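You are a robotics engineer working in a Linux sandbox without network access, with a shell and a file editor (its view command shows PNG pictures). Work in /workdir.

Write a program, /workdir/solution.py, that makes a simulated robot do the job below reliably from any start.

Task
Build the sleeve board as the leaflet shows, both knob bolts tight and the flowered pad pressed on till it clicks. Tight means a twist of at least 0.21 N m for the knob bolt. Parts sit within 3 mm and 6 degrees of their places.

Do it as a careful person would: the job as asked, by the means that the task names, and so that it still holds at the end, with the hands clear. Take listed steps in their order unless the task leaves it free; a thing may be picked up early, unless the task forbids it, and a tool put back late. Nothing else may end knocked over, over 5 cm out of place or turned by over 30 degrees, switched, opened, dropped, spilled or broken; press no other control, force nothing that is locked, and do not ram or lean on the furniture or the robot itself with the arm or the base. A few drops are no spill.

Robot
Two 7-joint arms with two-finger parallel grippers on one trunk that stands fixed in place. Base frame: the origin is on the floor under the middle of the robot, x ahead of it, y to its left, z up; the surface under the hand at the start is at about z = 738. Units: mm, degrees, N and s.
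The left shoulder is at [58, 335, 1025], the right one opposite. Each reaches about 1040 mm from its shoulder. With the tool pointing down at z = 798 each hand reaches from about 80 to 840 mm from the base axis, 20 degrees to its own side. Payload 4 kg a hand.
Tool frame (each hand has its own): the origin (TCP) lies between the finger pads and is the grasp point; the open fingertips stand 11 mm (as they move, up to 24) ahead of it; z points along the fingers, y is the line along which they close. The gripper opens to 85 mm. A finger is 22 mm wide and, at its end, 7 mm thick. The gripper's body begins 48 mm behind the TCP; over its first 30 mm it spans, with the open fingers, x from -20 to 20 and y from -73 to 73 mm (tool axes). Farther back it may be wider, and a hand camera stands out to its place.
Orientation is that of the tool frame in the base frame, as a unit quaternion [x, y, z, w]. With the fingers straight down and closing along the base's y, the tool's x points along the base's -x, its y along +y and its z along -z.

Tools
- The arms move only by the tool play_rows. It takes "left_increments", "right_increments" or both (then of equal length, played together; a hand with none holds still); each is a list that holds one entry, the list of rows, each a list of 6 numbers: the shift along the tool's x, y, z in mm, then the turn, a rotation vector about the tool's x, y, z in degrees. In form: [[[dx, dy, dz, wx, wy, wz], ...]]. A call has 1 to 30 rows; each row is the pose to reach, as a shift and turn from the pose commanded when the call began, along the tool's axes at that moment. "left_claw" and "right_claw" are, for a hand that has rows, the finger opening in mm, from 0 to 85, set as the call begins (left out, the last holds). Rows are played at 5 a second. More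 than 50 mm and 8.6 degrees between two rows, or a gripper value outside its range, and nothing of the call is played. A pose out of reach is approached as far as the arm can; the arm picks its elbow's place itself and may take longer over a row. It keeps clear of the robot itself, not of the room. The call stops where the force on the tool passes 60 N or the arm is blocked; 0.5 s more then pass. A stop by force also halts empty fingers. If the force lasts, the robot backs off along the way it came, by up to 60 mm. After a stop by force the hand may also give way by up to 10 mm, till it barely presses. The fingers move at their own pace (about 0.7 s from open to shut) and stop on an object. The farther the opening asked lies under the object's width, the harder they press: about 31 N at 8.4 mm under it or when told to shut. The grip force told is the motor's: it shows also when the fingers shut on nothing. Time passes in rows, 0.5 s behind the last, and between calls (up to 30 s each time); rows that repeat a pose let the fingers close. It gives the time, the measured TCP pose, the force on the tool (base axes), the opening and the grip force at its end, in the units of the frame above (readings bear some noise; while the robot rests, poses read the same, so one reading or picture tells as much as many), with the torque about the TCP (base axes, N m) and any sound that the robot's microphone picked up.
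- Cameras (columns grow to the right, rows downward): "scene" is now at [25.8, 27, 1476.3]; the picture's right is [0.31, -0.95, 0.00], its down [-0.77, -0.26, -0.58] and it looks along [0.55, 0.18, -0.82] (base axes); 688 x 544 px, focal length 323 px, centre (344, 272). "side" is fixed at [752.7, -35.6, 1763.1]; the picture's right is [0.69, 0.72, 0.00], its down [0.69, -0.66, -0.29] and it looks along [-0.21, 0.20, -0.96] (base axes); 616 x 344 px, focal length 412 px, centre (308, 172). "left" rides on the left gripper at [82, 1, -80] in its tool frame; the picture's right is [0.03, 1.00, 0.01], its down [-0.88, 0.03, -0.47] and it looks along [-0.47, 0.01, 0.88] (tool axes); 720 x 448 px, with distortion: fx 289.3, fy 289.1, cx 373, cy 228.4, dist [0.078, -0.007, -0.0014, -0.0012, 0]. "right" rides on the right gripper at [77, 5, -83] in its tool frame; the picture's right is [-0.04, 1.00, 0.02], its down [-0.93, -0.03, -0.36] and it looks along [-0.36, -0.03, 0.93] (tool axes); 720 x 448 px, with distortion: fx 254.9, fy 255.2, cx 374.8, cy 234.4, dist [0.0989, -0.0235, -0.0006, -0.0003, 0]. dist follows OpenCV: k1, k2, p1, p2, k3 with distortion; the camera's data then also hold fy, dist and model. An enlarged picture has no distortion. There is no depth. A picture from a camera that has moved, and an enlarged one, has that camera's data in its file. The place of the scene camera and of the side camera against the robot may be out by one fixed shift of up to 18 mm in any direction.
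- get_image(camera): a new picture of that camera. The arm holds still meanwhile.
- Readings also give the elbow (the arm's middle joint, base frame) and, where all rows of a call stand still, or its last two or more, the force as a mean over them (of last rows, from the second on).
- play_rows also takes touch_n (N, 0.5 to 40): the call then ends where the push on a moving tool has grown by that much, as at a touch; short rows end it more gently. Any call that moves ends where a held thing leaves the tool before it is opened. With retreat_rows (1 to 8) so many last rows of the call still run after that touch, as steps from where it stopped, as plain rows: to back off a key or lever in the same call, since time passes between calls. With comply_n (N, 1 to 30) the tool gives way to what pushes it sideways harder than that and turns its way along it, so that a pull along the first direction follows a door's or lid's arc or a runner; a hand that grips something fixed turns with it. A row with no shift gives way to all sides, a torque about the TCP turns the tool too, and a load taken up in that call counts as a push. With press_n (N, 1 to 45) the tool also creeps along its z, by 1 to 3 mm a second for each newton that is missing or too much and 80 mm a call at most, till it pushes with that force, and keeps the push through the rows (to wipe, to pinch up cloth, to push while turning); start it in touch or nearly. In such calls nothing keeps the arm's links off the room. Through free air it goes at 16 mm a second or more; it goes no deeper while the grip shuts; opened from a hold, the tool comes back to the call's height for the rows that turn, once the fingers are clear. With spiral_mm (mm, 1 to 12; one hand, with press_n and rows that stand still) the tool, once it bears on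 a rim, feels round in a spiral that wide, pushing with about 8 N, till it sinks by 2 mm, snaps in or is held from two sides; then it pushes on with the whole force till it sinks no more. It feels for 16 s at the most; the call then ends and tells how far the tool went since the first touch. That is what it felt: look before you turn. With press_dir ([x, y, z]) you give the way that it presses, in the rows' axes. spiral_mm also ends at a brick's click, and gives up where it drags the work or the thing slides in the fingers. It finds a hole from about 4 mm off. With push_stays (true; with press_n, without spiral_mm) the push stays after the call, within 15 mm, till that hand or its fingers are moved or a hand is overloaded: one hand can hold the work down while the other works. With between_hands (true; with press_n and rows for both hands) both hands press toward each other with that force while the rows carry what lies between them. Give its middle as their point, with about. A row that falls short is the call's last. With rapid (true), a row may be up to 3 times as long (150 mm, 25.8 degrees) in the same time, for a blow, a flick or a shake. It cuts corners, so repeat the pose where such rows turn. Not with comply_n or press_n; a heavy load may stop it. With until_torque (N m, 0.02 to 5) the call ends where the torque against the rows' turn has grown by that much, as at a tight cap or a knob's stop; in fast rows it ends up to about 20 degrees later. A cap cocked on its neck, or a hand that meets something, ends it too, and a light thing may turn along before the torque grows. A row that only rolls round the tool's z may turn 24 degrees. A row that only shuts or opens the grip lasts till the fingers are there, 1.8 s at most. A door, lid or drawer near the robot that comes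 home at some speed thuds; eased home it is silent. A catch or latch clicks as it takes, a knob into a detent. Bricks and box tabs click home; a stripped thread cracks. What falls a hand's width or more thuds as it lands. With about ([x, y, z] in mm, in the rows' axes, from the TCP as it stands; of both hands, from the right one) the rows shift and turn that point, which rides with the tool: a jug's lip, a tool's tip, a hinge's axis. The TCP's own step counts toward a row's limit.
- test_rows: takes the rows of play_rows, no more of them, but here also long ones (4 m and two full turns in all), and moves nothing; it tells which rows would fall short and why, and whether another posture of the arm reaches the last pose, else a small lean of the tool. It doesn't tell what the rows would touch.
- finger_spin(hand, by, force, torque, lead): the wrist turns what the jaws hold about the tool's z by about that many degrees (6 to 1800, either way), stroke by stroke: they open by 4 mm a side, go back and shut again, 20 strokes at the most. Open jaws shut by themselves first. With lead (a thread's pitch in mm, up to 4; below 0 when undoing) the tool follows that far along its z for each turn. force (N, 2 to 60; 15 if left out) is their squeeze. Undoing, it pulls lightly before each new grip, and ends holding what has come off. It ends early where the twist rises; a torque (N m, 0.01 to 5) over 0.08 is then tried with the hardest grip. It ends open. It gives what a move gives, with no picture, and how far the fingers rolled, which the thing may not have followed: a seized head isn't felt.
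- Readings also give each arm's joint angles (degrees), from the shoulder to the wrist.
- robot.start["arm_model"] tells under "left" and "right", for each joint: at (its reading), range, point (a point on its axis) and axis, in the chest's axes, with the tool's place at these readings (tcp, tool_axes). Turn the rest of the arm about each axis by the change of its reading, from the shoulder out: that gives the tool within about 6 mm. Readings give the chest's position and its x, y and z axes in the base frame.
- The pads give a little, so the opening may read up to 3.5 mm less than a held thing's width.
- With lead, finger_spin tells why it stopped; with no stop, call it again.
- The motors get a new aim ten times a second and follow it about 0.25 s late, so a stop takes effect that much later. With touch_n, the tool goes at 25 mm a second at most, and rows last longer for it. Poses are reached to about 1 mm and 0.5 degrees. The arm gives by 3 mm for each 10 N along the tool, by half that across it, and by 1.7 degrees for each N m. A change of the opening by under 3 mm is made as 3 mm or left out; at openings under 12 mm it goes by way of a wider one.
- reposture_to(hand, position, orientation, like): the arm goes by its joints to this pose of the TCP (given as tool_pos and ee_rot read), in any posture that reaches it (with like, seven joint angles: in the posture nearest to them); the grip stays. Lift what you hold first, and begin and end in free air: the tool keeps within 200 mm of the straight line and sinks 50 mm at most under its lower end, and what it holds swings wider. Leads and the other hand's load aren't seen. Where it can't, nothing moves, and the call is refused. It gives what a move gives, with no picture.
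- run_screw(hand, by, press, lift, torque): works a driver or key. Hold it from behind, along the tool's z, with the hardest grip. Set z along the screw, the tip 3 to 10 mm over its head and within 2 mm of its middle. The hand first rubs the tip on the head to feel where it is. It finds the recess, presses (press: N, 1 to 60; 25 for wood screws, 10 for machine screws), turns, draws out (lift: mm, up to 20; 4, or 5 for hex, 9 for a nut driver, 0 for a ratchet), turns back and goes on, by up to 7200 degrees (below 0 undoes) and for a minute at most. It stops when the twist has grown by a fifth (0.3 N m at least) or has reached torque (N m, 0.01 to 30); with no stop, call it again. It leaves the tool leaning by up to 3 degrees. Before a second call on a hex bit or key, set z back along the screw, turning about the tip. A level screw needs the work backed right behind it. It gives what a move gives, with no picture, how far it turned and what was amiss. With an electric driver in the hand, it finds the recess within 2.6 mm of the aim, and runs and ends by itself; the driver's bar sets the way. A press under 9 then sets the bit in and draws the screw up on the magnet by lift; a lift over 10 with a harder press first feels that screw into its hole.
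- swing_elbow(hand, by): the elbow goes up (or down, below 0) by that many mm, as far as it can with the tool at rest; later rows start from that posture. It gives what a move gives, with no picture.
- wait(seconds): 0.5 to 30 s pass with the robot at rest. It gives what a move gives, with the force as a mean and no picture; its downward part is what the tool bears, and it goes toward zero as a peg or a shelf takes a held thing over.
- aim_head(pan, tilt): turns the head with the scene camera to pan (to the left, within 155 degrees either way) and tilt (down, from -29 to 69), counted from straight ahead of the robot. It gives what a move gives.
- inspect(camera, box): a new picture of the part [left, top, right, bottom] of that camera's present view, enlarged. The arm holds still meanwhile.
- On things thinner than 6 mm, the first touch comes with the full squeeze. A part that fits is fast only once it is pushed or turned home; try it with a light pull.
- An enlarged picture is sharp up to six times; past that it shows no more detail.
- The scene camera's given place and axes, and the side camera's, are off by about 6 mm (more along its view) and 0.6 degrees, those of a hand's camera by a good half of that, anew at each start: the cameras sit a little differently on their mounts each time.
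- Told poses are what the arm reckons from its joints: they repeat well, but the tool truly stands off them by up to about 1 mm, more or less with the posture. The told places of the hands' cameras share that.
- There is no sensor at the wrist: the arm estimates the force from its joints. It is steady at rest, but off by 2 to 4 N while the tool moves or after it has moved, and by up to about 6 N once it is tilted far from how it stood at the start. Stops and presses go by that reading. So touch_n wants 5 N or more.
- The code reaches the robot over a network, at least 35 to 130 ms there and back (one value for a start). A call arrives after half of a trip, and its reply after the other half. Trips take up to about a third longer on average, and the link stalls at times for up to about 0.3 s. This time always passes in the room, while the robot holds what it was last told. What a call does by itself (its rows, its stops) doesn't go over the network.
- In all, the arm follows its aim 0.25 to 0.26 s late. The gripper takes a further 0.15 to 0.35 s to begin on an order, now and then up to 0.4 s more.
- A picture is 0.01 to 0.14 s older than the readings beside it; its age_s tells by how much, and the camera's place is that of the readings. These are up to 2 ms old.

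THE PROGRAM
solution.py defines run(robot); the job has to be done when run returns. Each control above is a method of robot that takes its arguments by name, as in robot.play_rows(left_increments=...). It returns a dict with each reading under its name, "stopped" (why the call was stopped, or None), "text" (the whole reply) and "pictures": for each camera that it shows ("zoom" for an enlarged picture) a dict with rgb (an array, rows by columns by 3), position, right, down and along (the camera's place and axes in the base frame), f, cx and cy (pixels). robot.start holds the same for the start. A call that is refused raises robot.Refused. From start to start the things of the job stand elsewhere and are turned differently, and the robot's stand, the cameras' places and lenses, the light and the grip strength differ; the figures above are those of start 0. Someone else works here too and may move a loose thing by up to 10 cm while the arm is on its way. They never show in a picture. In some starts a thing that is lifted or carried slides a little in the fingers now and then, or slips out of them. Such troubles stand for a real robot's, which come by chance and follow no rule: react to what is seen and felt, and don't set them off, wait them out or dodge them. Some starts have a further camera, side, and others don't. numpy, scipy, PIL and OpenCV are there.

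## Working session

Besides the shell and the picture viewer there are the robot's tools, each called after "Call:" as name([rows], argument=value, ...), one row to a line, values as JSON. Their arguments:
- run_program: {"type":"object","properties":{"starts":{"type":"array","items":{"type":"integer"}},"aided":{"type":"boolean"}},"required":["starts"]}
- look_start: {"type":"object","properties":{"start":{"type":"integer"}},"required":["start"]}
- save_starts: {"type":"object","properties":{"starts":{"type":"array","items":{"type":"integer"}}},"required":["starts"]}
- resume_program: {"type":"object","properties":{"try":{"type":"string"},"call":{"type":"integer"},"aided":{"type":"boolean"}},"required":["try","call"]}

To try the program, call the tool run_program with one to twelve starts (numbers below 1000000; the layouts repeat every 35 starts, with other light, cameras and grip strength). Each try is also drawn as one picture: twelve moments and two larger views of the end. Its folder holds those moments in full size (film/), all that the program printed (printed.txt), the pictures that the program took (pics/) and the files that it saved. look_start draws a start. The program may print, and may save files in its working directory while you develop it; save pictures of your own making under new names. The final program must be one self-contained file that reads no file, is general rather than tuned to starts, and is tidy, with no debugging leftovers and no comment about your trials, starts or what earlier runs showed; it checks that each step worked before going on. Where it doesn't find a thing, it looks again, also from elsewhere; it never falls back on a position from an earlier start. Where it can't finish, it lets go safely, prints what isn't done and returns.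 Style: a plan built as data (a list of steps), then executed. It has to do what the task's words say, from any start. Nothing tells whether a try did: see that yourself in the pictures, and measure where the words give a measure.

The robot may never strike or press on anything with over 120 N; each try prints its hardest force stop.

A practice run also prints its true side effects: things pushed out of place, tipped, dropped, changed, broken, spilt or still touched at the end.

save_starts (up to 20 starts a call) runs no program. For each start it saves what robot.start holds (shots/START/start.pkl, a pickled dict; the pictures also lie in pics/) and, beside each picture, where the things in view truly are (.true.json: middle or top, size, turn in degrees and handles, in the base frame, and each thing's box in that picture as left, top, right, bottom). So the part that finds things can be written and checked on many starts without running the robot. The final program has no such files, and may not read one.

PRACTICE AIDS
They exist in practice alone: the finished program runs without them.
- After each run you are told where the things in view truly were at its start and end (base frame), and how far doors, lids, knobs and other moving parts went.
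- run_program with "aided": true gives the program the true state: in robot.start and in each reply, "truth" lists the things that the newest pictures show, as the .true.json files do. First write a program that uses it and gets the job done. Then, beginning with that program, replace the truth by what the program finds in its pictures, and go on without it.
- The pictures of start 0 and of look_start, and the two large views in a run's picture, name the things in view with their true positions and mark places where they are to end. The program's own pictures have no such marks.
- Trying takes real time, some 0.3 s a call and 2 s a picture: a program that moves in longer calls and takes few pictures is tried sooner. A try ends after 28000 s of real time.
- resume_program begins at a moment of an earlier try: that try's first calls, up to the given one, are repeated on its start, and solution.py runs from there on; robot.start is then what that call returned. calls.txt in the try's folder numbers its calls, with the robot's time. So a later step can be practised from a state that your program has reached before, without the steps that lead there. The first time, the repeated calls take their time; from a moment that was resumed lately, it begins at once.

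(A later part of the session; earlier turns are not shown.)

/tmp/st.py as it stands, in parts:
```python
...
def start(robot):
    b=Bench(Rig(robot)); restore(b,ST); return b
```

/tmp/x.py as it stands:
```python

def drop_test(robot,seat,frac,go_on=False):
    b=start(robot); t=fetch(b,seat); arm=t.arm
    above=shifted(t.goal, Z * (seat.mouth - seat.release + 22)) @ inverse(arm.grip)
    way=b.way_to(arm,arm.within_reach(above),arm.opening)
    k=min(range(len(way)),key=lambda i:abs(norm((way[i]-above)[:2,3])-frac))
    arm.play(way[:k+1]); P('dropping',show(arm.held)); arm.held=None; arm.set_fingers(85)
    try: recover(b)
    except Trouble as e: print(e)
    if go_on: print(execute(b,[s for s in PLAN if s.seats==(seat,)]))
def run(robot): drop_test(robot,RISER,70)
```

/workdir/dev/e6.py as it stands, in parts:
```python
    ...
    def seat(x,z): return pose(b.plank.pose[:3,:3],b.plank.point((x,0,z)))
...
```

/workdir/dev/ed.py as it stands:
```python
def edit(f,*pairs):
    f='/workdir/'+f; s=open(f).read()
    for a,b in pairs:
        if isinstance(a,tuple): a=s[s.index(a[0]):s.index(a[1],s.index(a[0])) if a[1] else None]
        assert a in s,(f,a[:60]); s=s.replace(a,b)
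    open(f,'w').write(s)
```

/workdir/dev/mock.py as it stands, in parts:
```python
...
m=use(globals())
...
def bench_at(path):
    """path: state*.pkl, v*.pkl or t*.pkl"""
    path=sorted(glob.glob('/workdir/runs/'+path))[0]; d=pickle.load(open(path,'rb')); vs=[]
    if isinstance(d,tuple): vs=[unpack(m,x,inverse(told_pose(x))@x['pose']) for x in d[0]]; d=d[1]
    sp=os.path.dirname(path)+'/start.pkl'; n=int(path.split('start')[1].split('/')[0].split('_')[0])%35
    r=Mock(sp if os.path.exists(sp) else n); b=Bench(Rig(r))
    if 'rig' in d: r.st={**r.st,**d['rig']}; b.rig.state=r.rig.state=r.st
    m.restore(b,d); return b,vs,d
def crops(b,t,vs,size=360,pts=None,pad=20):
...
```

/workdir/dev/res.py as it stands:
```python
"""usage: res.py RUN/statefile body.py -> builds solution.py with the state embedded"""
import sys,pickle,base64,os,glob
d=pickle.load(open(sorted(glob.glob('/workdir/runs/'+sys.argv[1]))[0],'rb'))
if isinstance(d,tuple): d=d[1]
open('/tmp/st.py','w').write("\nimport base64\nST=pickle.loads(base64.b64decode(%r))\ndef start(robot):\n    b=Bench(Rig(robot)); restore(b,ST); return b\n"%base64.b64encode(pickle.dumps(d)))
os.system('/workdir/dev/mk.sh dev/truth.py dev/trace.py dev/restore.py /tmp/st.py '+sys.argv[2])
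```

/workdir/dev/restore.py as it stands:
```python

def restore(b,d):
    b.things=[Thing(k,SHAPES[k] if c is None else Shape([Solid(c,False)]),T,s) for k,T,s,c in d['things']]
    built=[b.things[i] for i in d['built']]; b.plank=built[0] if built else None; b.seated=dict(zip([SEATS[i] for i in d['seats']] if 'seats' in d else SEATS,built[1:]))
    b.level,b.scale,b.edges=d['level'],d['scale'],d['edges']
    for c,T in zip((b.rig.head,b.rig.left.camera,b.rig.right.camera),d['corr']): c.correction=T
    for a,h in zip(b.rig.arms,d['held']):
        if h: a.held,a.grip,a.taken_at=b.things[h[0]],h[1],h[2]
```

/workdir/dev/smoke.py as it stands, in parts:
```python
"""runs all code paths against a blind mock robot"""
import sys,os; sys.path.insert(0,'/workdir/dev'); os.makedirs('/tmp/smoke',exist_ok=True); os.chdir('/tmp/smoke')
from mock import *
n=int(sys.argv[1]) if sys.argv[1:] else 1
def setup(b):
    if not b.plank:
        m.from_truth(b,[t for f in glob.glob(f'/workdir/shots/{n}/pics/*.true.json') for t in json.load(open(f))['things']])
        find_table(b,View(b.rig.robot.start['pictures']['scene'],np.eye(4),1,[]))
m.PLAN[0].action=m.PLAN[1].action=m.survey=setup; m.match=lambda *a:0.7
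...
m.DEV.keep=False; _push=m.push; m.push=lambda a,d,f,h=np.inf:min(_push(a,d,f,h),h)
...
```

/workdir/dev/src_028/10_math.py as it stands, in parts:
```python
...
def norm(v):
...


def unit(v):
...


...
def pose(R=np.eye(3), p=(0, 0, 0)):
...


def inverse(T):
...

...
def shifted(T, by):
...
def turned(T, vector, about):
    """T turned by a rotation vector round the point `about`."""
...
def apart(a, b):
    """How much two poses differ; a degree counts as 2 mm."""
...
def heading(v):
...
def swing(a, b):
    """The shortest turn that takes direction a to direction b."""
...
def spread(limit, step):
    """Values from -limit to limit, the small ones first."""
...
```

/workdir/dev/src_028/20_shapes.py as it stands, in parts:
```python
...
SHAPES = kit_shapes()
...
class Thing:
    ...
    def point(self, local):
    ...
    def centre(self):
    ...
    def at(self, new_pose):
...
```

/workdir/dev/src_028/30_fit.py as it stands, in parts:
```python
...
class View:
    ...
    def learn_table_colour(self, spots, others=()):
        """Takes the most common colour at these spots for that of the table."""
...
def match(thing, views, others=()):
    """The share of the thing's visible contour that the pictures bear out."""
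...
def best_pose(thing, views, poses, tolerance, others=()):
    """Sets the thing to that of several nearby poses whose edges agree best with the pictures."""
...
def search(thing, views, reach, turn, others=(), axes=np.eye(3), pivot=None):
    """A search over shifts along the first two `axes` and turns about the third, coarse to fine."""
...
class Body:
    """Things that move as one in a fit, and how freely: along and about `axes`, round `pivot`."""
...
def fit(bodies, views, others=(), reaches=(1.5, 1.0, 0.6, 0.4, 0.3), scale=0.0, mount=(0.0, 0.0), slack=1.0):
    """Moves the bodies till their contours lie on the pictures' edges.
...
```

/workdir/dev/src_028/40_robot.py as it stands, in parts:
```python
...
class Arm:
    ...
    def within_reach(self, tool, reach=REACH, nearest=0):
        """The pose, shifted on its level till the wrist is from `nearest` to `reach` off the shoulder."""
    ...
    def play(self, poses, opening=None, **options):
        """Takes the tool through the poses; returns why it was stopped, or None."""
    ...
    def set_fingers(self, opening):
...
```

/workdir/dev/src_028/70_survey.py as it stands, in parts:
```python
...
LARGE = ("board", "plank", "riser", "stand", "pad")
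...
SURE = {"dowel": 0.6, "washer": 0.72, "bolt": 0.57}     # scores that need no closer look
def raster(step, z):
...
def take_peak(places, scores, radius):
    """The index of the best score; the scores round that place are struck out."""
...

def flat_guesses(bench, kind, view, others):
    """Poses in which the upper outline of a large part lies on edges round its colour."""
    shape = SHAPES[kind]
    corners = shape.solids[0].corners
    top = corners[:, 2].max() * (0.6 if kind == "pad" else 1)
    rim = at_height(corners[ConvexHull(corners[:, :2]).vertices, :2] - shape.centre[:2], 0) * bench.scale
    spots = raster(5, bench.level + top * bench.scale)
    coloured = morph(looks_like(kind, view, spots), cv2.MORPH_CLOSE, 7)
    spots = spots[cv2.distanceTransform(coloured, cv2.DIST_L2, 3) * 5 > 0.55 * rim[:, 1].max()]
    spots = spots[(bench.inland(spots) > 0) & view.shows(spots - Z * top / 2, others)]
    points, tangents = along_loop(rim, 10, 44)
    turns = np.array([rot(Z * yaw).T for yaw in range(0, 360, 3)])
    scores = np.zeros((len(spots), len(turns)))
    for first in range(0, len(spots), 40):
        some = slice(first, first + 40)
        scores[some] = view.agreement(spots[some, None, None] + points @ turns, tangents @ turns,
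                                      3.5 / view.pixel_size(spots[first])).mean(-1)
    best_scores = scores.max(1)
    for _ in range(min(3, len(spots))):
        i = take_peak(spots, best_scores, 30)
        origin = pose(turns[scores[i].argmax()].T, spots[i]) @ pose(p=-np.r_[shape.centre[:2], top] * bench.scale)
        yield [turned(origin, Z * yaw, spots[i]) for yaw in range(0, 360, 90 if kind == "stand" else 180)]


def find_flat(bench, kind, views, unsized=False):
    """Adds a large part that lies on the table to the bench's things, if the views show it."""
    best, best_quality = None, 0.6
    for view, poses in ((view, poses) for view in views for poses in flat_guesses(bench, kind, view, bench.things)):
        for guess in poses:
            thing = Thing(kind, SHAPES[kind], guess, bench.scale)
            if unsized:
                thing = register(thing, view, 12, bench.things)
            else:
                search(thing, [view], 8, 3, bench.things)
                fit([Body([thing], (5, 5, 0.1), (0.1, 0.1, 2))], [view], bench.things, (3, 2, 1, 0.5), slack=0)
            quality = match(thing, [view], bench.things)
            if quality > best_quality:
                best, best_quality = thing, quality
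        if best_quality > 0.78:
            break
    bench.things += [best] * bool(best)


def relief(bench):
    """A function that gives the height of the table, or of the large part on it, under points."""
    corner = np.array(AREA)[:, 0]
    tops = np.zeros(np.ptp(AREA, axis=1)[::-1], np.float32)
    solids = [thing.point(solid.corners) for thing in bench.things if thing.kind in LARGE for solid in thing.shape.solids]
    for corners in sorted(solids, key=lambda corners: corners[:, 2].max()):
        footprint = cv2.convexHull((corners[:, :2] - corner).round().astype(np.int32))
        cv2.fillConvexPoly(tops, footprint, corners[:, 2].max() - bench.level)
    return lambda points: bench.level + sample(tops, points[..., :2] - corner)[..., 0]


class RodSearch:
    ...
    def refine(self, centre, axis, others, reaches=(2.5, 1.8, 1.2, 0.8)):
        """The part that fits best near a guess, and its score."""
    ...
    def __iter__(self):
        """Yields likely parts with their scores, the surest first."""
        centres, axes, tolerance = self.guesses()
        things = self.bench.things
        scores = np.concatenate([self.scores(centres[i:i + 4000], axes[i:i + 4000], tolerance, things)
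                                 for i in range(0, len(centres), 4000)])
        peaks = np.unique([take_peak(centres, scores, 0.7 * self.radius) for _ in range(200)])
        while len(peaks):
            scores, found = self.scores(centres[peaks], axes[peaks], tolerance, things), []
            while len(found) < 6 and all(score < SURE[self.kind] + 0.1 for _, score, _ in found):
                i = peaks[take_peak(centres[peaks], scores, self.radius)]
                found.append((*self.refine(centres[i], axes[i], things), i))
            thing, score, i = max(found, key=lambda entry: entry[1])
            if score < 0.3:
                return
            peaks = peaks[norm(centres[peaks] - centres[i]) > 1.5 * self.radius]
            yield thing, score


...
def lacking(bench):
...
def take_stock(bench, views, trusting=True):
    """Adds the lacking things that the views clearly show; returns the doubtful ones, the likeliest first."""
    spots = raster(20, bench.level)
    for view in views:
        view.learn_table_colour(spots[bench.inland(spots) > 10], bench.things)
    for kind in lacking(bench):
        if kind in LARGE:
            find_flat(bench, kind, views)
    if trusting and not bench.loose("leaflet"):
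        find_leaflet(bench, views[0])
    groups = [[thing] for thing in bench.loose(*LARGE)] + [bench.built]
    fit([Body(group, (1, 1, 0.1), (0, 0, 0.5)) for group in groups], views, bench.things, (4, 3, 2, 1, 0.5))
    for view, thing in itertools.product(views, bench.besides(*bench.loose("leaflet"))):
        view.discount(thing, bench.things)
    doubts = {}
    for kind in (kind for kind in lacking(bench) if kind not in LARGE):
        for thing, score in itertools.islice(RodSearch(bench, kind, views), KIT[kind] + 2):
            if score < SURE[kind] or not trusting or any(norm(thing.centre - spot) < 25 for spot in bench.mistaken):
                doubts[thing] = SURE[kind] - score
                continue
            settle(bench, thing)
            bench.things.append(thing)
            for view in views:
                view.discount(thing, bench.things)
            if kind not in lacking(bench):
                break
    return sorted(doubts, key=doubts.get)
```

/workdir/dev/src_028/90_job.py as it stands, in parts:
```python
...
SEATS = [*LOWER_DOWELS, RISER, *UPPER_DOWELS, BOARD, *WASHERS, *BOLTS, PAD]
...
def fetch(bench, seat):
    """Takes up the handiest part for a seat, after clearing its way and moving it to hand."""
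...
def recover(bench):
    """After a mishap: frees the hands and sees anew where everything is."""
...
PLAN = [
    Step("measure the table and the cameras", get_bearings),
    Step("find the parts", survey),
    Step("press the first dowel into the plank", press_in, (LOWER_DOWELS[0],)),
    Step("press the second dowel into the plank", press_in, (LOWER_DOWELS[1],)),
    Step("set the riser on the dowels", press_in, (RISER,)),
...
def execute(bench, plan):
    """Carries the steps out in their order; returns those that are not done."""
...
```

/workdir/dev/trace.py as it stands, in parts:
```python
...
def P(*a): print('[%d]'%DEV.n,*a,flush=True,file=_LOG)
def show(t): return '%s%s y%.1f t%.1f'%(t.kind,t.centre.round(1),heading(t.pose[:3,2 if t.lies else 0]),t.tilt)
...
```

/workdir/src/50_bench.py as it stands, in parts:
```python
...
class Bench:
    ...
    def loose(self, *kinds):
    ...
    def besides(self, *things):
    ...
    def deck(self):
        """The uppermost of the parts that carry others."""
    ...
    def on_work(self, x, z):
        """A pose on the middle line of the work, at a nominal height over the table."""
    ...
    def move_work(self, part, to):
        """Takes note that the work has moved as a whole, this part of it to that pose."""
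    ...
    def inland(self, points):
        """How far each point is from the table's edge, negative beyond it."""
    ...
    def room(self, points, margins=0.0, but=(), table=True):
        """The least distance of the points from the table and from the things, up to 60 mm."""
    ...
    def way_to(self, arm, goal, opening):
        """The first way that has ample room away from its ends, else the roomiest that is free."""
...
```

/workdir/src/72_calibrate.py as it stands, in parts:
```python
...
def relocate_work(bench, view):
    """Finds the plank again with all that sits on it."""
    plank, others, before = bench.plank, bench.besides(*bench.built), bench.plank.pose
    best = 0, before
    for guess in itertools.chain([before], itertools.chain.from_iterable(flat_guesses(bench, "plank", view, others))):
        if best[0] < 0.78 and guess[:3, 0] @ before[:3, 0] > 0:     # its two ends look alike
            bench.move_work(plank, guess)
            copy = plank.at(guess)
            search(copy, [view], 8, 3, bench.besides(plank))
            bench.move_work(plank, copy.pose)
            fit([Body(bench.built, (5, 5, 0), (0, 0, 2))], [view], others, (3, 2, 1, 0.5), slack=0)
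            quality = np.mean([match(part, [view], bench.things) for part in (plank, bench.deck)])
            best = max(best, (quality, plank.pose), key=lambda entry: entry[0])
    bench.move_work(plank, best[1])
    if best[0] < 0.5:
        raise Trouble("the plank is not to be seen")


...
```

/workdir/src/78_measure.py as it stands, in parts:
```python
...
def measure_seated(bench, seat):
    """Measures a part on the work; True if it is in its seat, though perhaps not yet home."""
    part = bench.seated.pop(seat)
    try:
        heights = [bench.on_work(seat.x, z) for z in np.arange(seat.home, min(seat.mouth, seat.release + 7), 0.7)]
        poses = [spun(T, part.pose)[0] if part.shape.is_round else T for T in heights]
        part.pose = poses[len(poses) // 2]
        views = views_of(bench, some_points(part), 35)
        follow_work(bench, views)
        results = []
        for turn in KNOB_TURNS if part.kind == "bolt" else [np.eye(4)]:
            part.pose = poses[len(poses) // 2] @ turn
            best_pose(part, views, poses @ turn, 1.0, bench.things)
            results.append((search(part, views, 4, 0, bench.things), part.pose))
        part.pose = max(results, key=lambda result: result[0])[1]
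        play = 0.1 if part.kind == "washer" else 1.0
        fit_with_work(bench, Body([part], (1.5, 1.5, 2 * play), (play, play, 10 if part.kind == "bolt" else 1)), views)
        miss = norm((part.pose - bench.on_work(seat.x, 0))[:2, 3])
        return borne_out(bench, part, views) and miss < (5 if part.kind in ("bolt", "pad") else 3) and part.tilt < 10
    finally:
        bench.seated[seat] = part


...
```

View /tmp/o.png

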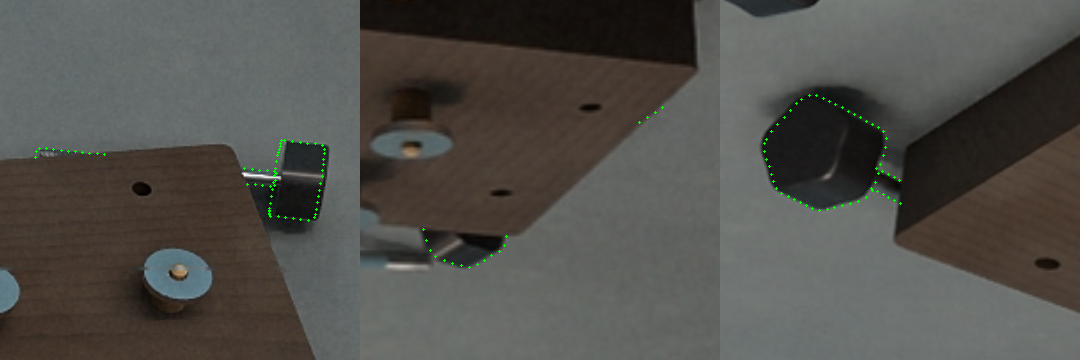

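```bash
cd /workdir && cat > /tmp/e.py <<'E'
from ed import edit
edit('src/70_survey.py',
('''            while len(found) < 6 and all(score < SURE[self.kind] + 0.1 for _, score, _ in found):
                i = peaks[take_peak(centres[peaks], scores, self.radius)]
                found.append((*self.refine(centres[i], axes[i], things), i))
''','''            for enough in SURE[self.kind] + np.repeat((0.1, -0.1), (6, 10)):
                i = peaks[take_peak(centres[peaks], scores, self.radius)]
                found.append((*self.refine(centres[i], axes[i], things), i))
                if max(score for _, score, _ in found) > enough:
                    break
'''))
E
dev/py /tmp/e.py; dev/py /tmp/a.py | grep -n "727\|728" ; python3 dev/smoke.py 6 | tail -1;  grep "CRASH\|NOWAY\|TROUBLE" /tmp/smoke/log.txt | head; dev/mk.sh dev/truth.py dev/trace.py;  cat > /tmp/a.py <<'E'
from mock import *
for p in ('026_start119/stock0608.pkl','026_start109/stock0782.pkl'):
    b,vs,d=bench_at(p); T=b.plank.pose.copy(); b.move_work(b.plank,turned(shifted(T,(50,60,0)),Z*12,b.plank.centre)); relocate_work(b,vs[0]); print(apart(T,b.plank.pose))
E
dev/py /tmp/a.py
```

```text
12:[ 732 -292  753] [-0.17 -0.98  0.  ] -> [ 727. -289.  756.] 82 0.52
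29:true [ 727.27 -288.56  754.66] [-0.21 -0.97  0.14]
30:[ 727. -289.  755.] [-0.21 -0.97  0.14] -> [ 727. -290.  755.] 82 0.57
Not done: press the second dowel into the riser; set the board on the dowels; lay the first washer on its hole; lay the second washer on its hole; put the first knob bolt in; put the second knob bolt in; tighten both knob bolts; press the pad on till it clicks
[190] TROUBLE no dowel is to be seen | press_in bring fetch 0.0 25.1
[198] TROUBLE no dowel is to be seen | press_in bring fetch 85.0 85.0
[207] TROUBLE no dowel is to be seen | press_in bring fetch 85.0 85.0
[217] TROUBLE no dowel is to be seen | press_in bring fetch 85.0 85.0
[226] TROUBLE no dowel is to be seen | press_in bring fetch 85.0 85.0
[235] TROUBLE no dowel is to be seen | press_in bring fetch 85.0 85.0
[244] TROUBLE no dowel is to be seen | press_in bring fetch 85.0 85.0Traceback (most recent call last):
  File "/tmp/a.py", line 3, in <module>
    b,vs,d=bench_at(p); T=b.plank.pose.copy(); b.move_work(b.plank,turned(shifted(T,(50,60,0)),Z*12,b.plank.centre)); relocate_work(b,vs[0]); print(apart(T,b.plank.pose))
                                                                                                                      ~~~~~~~~~~~~~^^^^^^^^^
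  File "/workdir/src/72_calibrate.py", line 98, in relocate_work
    for guess in itertools.chain([before], itertools.chain.from_iterable(flat_guesses(bench, "plank", view, others))):
                 ~~~~~~~~~~~~~~~^^^^^^^^^^^^^^^^^^^^^^^^^^^^^^^^^^^^^^^^^^^^^^^^^^^^^^^^^^^^^^^^^^^^^^^^^^^^^^^^^^^^^
  File "/workdir/src/70_survey.py", line 96, in flat_guesses
    coloured = morph(looks_like(kind, view, spots), cv2.MORPH_CLOSE, 7)
                     ~~~~~~~~~~^^^^^^^^^^^^^^^^^^^
  File "/workdir/src/70_survey.py", line 39, in looks_like
    return LOOKS[kind](*np.moveaxis(sample(view.colour, view.project(points)) - view.table_colour, -1, 0))
                                    ~~~~~~~~~~~~~~~~~~~~~~~~~~~~~~~~~~~~~~~~~~^~~~~~~~~~~~~~~~~~~
TypeError: unsupported operand type(s) for -: 'float' and 'NoneType'
```

```bash
cd /workdir && sed -i 's/T=b.plank.pose.copy();/find_table(b,vs[0]); T=b.plank.pose.copy();/' /tmp/a.py; dev/py /tmp/a.py; python3 dev/smoke.py 1 | tail -1;  grep "CRASH\|NOWAY\|TROUBLE" /tmp/smoke/log.txt | head -3
```

```text
0.18542093844311494
The sleeve board is built.
[52] NOWAY leftTraceback (most recent call last):
  File "/tmp/a.py", line 3, in <module>
    b,vs,d=bench_at(p); find_table(b,vs[0]); T=b.plank.pose.copy(); b.move_work(b.plank,turned(shifted(T,(50,60,0)),Z*12,b.plank.centre)); relocate_work(b,vs[0]); print(apart(T,b.plank.pose))
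                                                                                                                                           ~~~~~~~~~~~~~^^^^^^^^^
  File "/workdir/src/72_calibrate.py", line 109, in relocate_work
    raise Trouble("the plank is not to be seen")
sol.Trouble: the plank is not to be seen
```

```bash
cd /workdir && cat > /tmp/e.py <<'E'
from ed import edit
edit('src/70_survey.py',
('''def flat_guesses(bench, kind, view, others):
    """Poses in which the upper outline of a large part lies on edges round its colour."""''','''def flat_guesses(bench, kind, view, others, height=0.0):
    """Level poses at that height, in which the upper outline of a large part lies on edges round its colour."""'''),
('raster(5, bench.level + top * bench.scale)','raster(5, bench.level + height + top * bench.scale)'),
('def relief(','''def tip_to_match(thing, views, others):
    """Finds how a large part is tilted: its ends slide along the first view's sight, and it rolls."""
    for step in (8, 4, 2):
        ends = thing.point([thing.shape.centre + X * way * thing.shape.radius for way in (-1, 1)])
        sights, poses = unit(ends - views[0].eye), []
        for depths in itertools.product(spread(4 * step, step), repeat=2):
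            a, b = ends + sights * np.array(depths)[:, None]
            tipped = shifted(turned(thing.pose, swing(ends[1] - ends[0], b - a), thing.centre), (a + b) / 2 - thing.centre)
            poses += [turned(tipped, unit(b - a) * roll, (a + b) / 2) for roll in spread(3 * step, step)]
        best_pose(thing, views, poses, 0.7 * step, others)
        search(thing, views, 2 * step, step / 2, others, thing.pose[:3, :3].T)
    fit([Body([thing], (4, 4, 4), (4, 4, 2))], views, others, (3, 2, 1.5, 1, 0.5), slack=0)


def find_raised(bench, kind, views):
    """Adds a large part that has come to rest on other things, if the views show it."""
    best, best_quality = None, 0.55
    for height in (15, 50, 90):
        for poses in itertools.islice(flat_guesses(bench, kind, views[0], bench.things, height), 2):
            for thing in (Thing(kind, SHAPES[kind], guess, bench.scale) for guess in poses):
                tip_to_match(thing, views, bench.things)
                quality = match(thing, views, bench.things)
                if quality > best_quality and bench.room(thing.point(thing.shape.cloud)) > -7:
                    best, best_quality = thing, quality
    bench.things += [best] * bool(best)


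def relief('''),
('''    for kind in lacking(bench):
        if kind in LARGE:
            find_flat(bench, kind, views)
''','''    for find, kind in itertools.product((find_flat, find_raised), LARGE):
        if kind in lacking(bench):
            find(bench, kind, views)
'''),
('''            quality = match(thing, [view], bench.things)
            if quality > best_quality:
''','''            quality = match(thing, [view], bench.things)
            if quality > best_quality:
'''))
edit('src/72_calibrate.py',
(('    plank, others, before = ','    if best[0] < 0.5'),'''    deck, others, before = bench.deck, bench.besides(*bench.built), bench.deck.pose
    best = 0, before
    for guess in itertools.chain([before], *flat_guesses(bench, deck.kind, view, others, before[2, 3] - bench.level)):
        if best[0] < 0.78 and guess[:3, 0] @ before[:3, 0] > 0:     # its two ends may look alike
            bench.move_work(deck, guess)
            copy = deck.at(guess)
            search(copy, [view], 8, 3, bench.besides(deck))
            bench.move_work(deck, copy.pose)
            fit([Body(bench.built, (5, 5, 0), (0, 0, 2))], [view], others, (3, 2, 1, 0.5), slack=0)
            quality = np.mean([match(part, [view], bench.things) for part in (bench.plank, deck)])
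            best = max(best, (quality, deck.pose), key=lambda entry: entry[0])
    bench.move_work(deck, best[1])
'''))
E
dev/py /tmp/e.py; dev/py /tmp/a.py; cat > dev/drop.py <<'E'

def drop_test(robot,seat,fracs):
    b=start(robot)
    for frac in fracs:
        t=fetch(b,seat); arm=t.arm
        above=shifted(t.goal, Z * (seat.mouth - seat.release + 22)) @ inverse(arm.grip)
        way=b.way_to(arm,arm.within_reach(above),arm.opening)
        k=min(range(len(way)),key=lambda i:abs(norm((way[i]-above)[:2,3])-frac))
        arm.play(way[:k+1]); P('dropping',show(arm.held)); arm.held=None; arm.set_fingers(85)
        recover(b)
    print(execute(b,[s for s in PLAN if s.seats==(seat,)]))
E
(cat dev/drop.py; echo "def run(robot): drop_test(robot,BOARD,(70,45,20))") > /tmp/x.py; python3 dev/res.py '028_start136/state*_07*' /tmp/x.py; ls runs/028_start136/state* | xargs -n1 basename | tr '\n' ' '
```

```text
0.004730222597479895
0.014657210255896641
state0003_00.pkl state0057_01.pkl state0077_02.pkl state0126_03.pkl state0179_04.pkl state0232_05.pkl state0299_06.pkl state0360_07.pkl state0418_08.pkl state0453_09.pkl state0487_10.pkl state0545_11.pkl state0616_12.pkl state0669_13.pkl state0765_14.pkl 
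```

Call:
resume_program(try="028_start136", call=360)

```text
start 136: the program crashed; ended at 527 s after 50 calls; force stops 0; side effects: none; picture: runs/029_start136/film.png
truly, at the start (base frame, mm): base plank middle [459.0, 131.0, 745.0], turned -83.0 degrees; riser block middle [484.0, 443.0, 766.0], turned -49.0 degrees; tapered board middle [624.0, 92.0, 748.0], turned 86.0 degrees; dowel middle [464.0, -121.0, 756.0], turned -106.0 degrees; dowel middle [497.0, 35.0, 773.0], turned 124.0 degrees; dowel middle [471.0, -45.0, 773.0], turned 13.0 degrees; dowel middle [463.0, 4.0, 773.0], turned 128.0 degrees; washer middle [454.0, -201.0, 779.0], turned -96.0 degrees; washer middle [460.0, -269.0, 779.0], turned -93.0 degrees; flowered pad middle [295.0, 135.0, 745.0], turned -86.0 degrees; knob bolt middle [628.0, -165.0, 746.0], turned -103.0 degrees; knob bolt middle [333.0, -173.0, 746.0], turned -115.0 degrees; hardware stand middle [457.0, -235.0, 760.0], turned -85.0 degrees; leaflet middle [775.0, 208.0, 873.0], turned -90.0 degrees
truly, at the end (base frame, mm): base plank middle [459.0, 130.0, 745.0], turned -83.0 degrees; riser block middle [450.0, 210.0, 783.0], turned -84.0 degrees; tapered board middle [491.0, 96.0, 766.0], turned 63.0 degrees; dowel middle [456.0, 154.0, 805.0], turned -103.0 degrees; dowel middle [445.0, 246.0, 806.0], turned 14.0 degrees; washer middle [454.0, -201.0, 779.0], turned -96.0 degrees; washer middle [460.0, -269.0, 779.0], turned -93.0 degrees; flowered pad middle [295.0, 135.0, 745.0], turned -86.0 degrees; knob bolt middle [628.0, -165.0, 746.0], turned -103.0 degrees; knob bolt middle [333.0, -173.0, 746.0], turned -115.0 degrees; leaflet middle [775.0, 208.0, 873.0], turned -90.0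 degrees; hardware stand middle [457.0, -235.0, 760.0], turned -85.0 degrees
Traceback (most recent call last):
  File "solution.py", line 2447, in run
    def run(robot): drop_test(robot,BOARD,(70,45,20))
                    ~~~~~~~~~^^^^^^^^^^^^^^^^^^^^^^^^
  File "solution.py", line 2440, in drop_test
    t=fetch(b,seat); arm=t.arm
  File "solution.py", line 2046, in fetch
    if cost > 2.6 and lay_aside(bench, thing, cost - 1):
                      ~~~~~~~~~^^^^^^^^^^^^^^^^^^^^^^^^
  File "solution.py", line 2002, in lay_aside
    transfer = goals and pick(bench, thing, goals, makeshift=True)
                         ~~~~^^^^^^^^^^^^^^^^^^^^^^^^^^^^^^^^^^^^^
  File "solution.py", line 2333, in <lambda>
    g=lambda *a,**k:w(f,*a,**k)
                    ~^^^^^^^^^^
  File "solution.py", line 2400, in _
    t=f(bench,thing,*a,**k)
  File "solution.py", line 1855, in pick
    examine(bench, thing)
    ~~~~~~~^^^^^^^^^^^^^^
  File "solution.py", line 1746, in examine
    raise Trouble(f"the {thing.kind} is not where it was seen")
<run_path>.Trouble: the board is not where it was seen
```

```bash
cd /workdir && grep -v rod runs/029_start136/log.txt | cut -c1-200; cat > /tmp/a.py <<'E'
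from mock import *
import time
b,vs,d=bench_at(sys.argv[1]); kind=sys.argv[2]
spots = raster(20, b.level)
for view in vs: view.learn_table_colour(spots[b.inland(spots) > 10], b.things)
f=m.match
def g(t,v,o=()):
    r=f(t,v,o)
    if t.kind==kind: print(t.centre.round(),round(heading(t.pose[:3,0])),round(t.tilt),'%.2f'%r,[round(f(t,[x],o),2) for x in vs])
    return r
m.match=g
for k in LARGE:
    if k in lacking(b): find_flat(b,k,vs)
b.things=[t for t in b.things if t.kind!=kind]; t0=time.time(); print('raised')
find_raised(b,kind,vs); print(time.time()-t0)
t=b.loose(kind)[0]
cv2.imwrite('/tmp/o.png',crops(b,t,vs,450))
E
rm /tmp/o.png; dev/py /tmp/a.py '029_start136/stock*' board
```

```text
[7]   locate board[623.4  93.6 748.4] y86.0 t0.1  m0.98 1.00 0.94 1.00
[12] picked board left cost 0.5 lean 0 open 59.6 of 58.8 F 33.8 
[13] dropping board[495.  102.  876.6] y62.6 t0.1
[14]   ! play_rows ['heard: thud']
[14] RECOVER
[36] stock board[508.5 113.7 748.5] y62.7 t0.0 stand[ 457.5 -234.7  757. ] y-84.9 t0.1 pad[295.  136.1 745.8] y-86.2 t0.1 washer[ 454.9 -200.4  778.8] y0.0 t0.0 washer[ 460.5 -268.7  778.8] y0.0 t0.0 
[41]   measure_seated dowel[444.2 245.4 814.1] y-83.0 t1.1  m0.57 0.55 0.59 0.58
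[41]    seated True [ 0.28 -0.15  7.99]
[44]   measure_seated dowel[455.2 154.  805.6] y-83.2 t0.5  m0.99 1.00 0.96 1.00
[44]    seated True [ 0.56  0.23 -0.49]
[50]   locate board[502.9 109.  748.5] y62.7 t0.0  m0.38 0.51 0.55 0.18
[50] TROUBLE the board is not where it was seen | drop_test fetch lay_aside pick examine 60.4 85.0Traceback (most recent call last):
  File "/tmp/a.py", line 3, in <module>
    b,vs,d=bench_at(sys.argv[1]); kind=sys.argv[2]
           ~~~~~~~~^^^^^^^^^^^^^
  File "/workdir/dev/mock.py", line 38, in bench_at
    r=Mock(sp if os.path.exists(sp) else n); b=Bench(Rig(r))
  File "/workdir/dev/mock.py", line 7, in __init__
    Fake.__init__(s,n); s.st={k:v for k,v in s.start.items() if k!='pictures'}; s.st.update(stopped=None,text=''); s.rig=Rig(Fake(n)); s.rig.state=s.st
                                                                                                                         ~~~^^^^^^^^^
  File "/workdir/src/40_robot.py", line 261, in __init__
    self.left, self.right = self.arms = Arm(self, "left"), Arm(self, "right")
                                        ~~~^^^^^^^^^^^^^^
  File "/workdir/src/40_robot.py", line 97, in __init__
    self.camera = Camera(rig, name, self)
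                  ~~~~~~^^^^^^^^^^^^^^^^^
  File "/workdir/src/40_robot.py", line 7, in __init__
    self.read_seat()
    ~~~~~~~~~~~~~~^^
  File "/workdir/src/40_robot.py", line 10, in read_seat
    picture = self.rig.call("get_image", camera=self.name)["pictures"][self.name]
              ~~~~~~~~~~~~~^^^^^^^^^^^^^^^^^^^^^^^^^^^^^^^
  File "/workdir/src/40_robot.py", line 267, in call
    reply = getattr(self.robot, control)(**arguments)
  File "/workdir/dev/off.py", line 14, in get_image
    def get_image(s,camera): return {'pictures':{camera:s.start['pictures'][camera]}}
                                                        ~~~~~~~~~~~~~~~~~~~^^^^^^^^
KeyError: 'left'
```

```bash
cd /workdir && cp runs/028_start136/start.pkl runs/029_start136/; cat > /tmp/e.py <<'E'
from ed import edit
edit('src/78_measure.py',('part.pose = poses[len(poses) // 2] @ turn','part.pose = poses[0] @ turn'))
E
dev/py /tmp/e.py;  dev/py /tmp/a.py '029_start136/stock*' board; cp /tmp/a.py dev/raised.py; cat > dev/seated.py <<'E'
from mock import *
import re,time
for r in sorted(glob.glob('/workdir/runs/'+sys.argv[1]+'*')):
    o=[]
    for l in open(r+'/log.txt'):
        x=re.match(r'\[(\d+)\]\s+measure_seated (\w+)\[(.*?)\] y\S+ t(\S+)\s+m(\S+)',l)
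        if x and (float(x[5])<float(sys.argv[2])):
            b,vs,d=bench_at(r[14:]+'/v%04d.pkl'%int(x[1])); c=np.array(x[3].split(),float)
            t=min(b.loose(x[2]),key=lambda t:norm(t.centre-c)); seat=min([s for s in SEATS if s.kind==t.kind and s not in b.seated],key=lambda s:norm(b.on_work(s.x,s.home+20)[:3,3]-c))
            b.seated[seat]=t; m.views_of=lambda *a:vs
            ok=measure_seated(b,seat)
            o.append('%s%s%s>%.2f%s'%(t.kind[:3],x[1],x[5][1:],match(t,vs,b.things),'' if ok else 'NO'))
    if o: print(r[-3:],*o)
E
dev/py dev/seated.py '02[5689]' 0.78
```

```text
[508. 114. 748.] 63 0 0.60 [0.6, 0.17, 0.18]
[510. 117. 748.] -112 0 0.41 [0.41, 0.14, 0.11]
[299.  77. 748.] -87 0 0.23 [0.23, 0.08, 0.29]
[301.  83. 748.] 97 0 0.15 [0.15, 0.07, 0.17]
[524. 149. 748.] 63 0 0.38 [0.38, 0.15, 0.12]
[524. 147. 748.] -112 0 0.34 [0.34, 0.14, 0.15]
[529. 115. 748.] 63 0 0.42 [0.14, 0.42, 0.14]
[524. 104. 748.] -112 0 0.36 [0.11, 0.36, 0.22]
[538. 134. 748.] 62 0 0.28 [0.12, 0.28, 0.22]
[541. 141. 748.] -112 0 0.25 [0.08, 0.25, 0.19]
[292. 184. 748.] -86 0 0.14 [0.18, 0.14, 0.13]
[292. 162. 748.] 88 0 0.20 [0.06, 0.2, 0.14]
[507. 145. 748.] 62 0 0.50 [0.25, 0.1, 0.5]
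[511. 145. 748.] -111 0 0.37 [0.15, 0.1, 0.37]
[523. 172. 748.] 63 0 0.47 [0.19, 0.05, 0.47]
[526. 173. 748.] -117 0 0.18 [0.11, 0.09, 0.18]
[290. 167. 748.] -86 0 0.33 [0.23, 0.11, 0.33]
[292. 162. 748.] 96 0 0.20 [0.14, 0.11, 0.2]
raised
[490.  97. 766.] 63 0 0.83 [1.0, 0.69, 0.79]
[489.  96. 767.] -112 1 0.40 [0.45, 0.41, 0.33]
[490.  97. 766.] 63 0 0.82 [1.0, 0.68, 0.77]
[498. 113. 766.] -120 5 0.36 [0.29, 0.34, 0.43]
[490.  97. 766.] 63 0 0.82 [0.99, 0.69, 0.76]
[489.  96. 772.] -112 11 0.38 [0.39, 0.42, 0.33]
[478.  74. 769.] 62 2 0.35 [0.33, 0.23, 0.49]
[479.  73. 773.] -112 13 0.33 [0.3, 0.34, 0.37]
[456.  96. 823.] 60 10 0.29 [0.48, 0.15, 0.24]
[457. 107. 824.] -117 29 0.18 [0.22, 0.1, 0.21]
[452.  90. 824.] 59 11 0.30 [0.55, 0.13, 0.2]
[451.  93. 828.] -116 31 0.23 [0.26, 0.18, 0.24]
9.241108894348145
106 bol724.61>0.87 bol755.49>0.90
114 bol697.76>0.76 bol726.35>0.86
109 bol571.46>0.96 bol712.38>0.86
112 bol660.76>0.78
119 was973.03>0.03NO was976.04>0.04NO was1154.57>0.56 bol1242.09>0.12NO bol1245.09>0.12NO
125 bol709.72>0.74
134 bol719.54>0.94 bol735.43>0.98
136 bol545.39>1.00 bol616.44>0.87 bol637.44>0.91 bol646.30>0.90 bol657.63>0.88
154 pad774.76>0.78
157 bol746.40>0.89
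136 dow41.57>1.00
```

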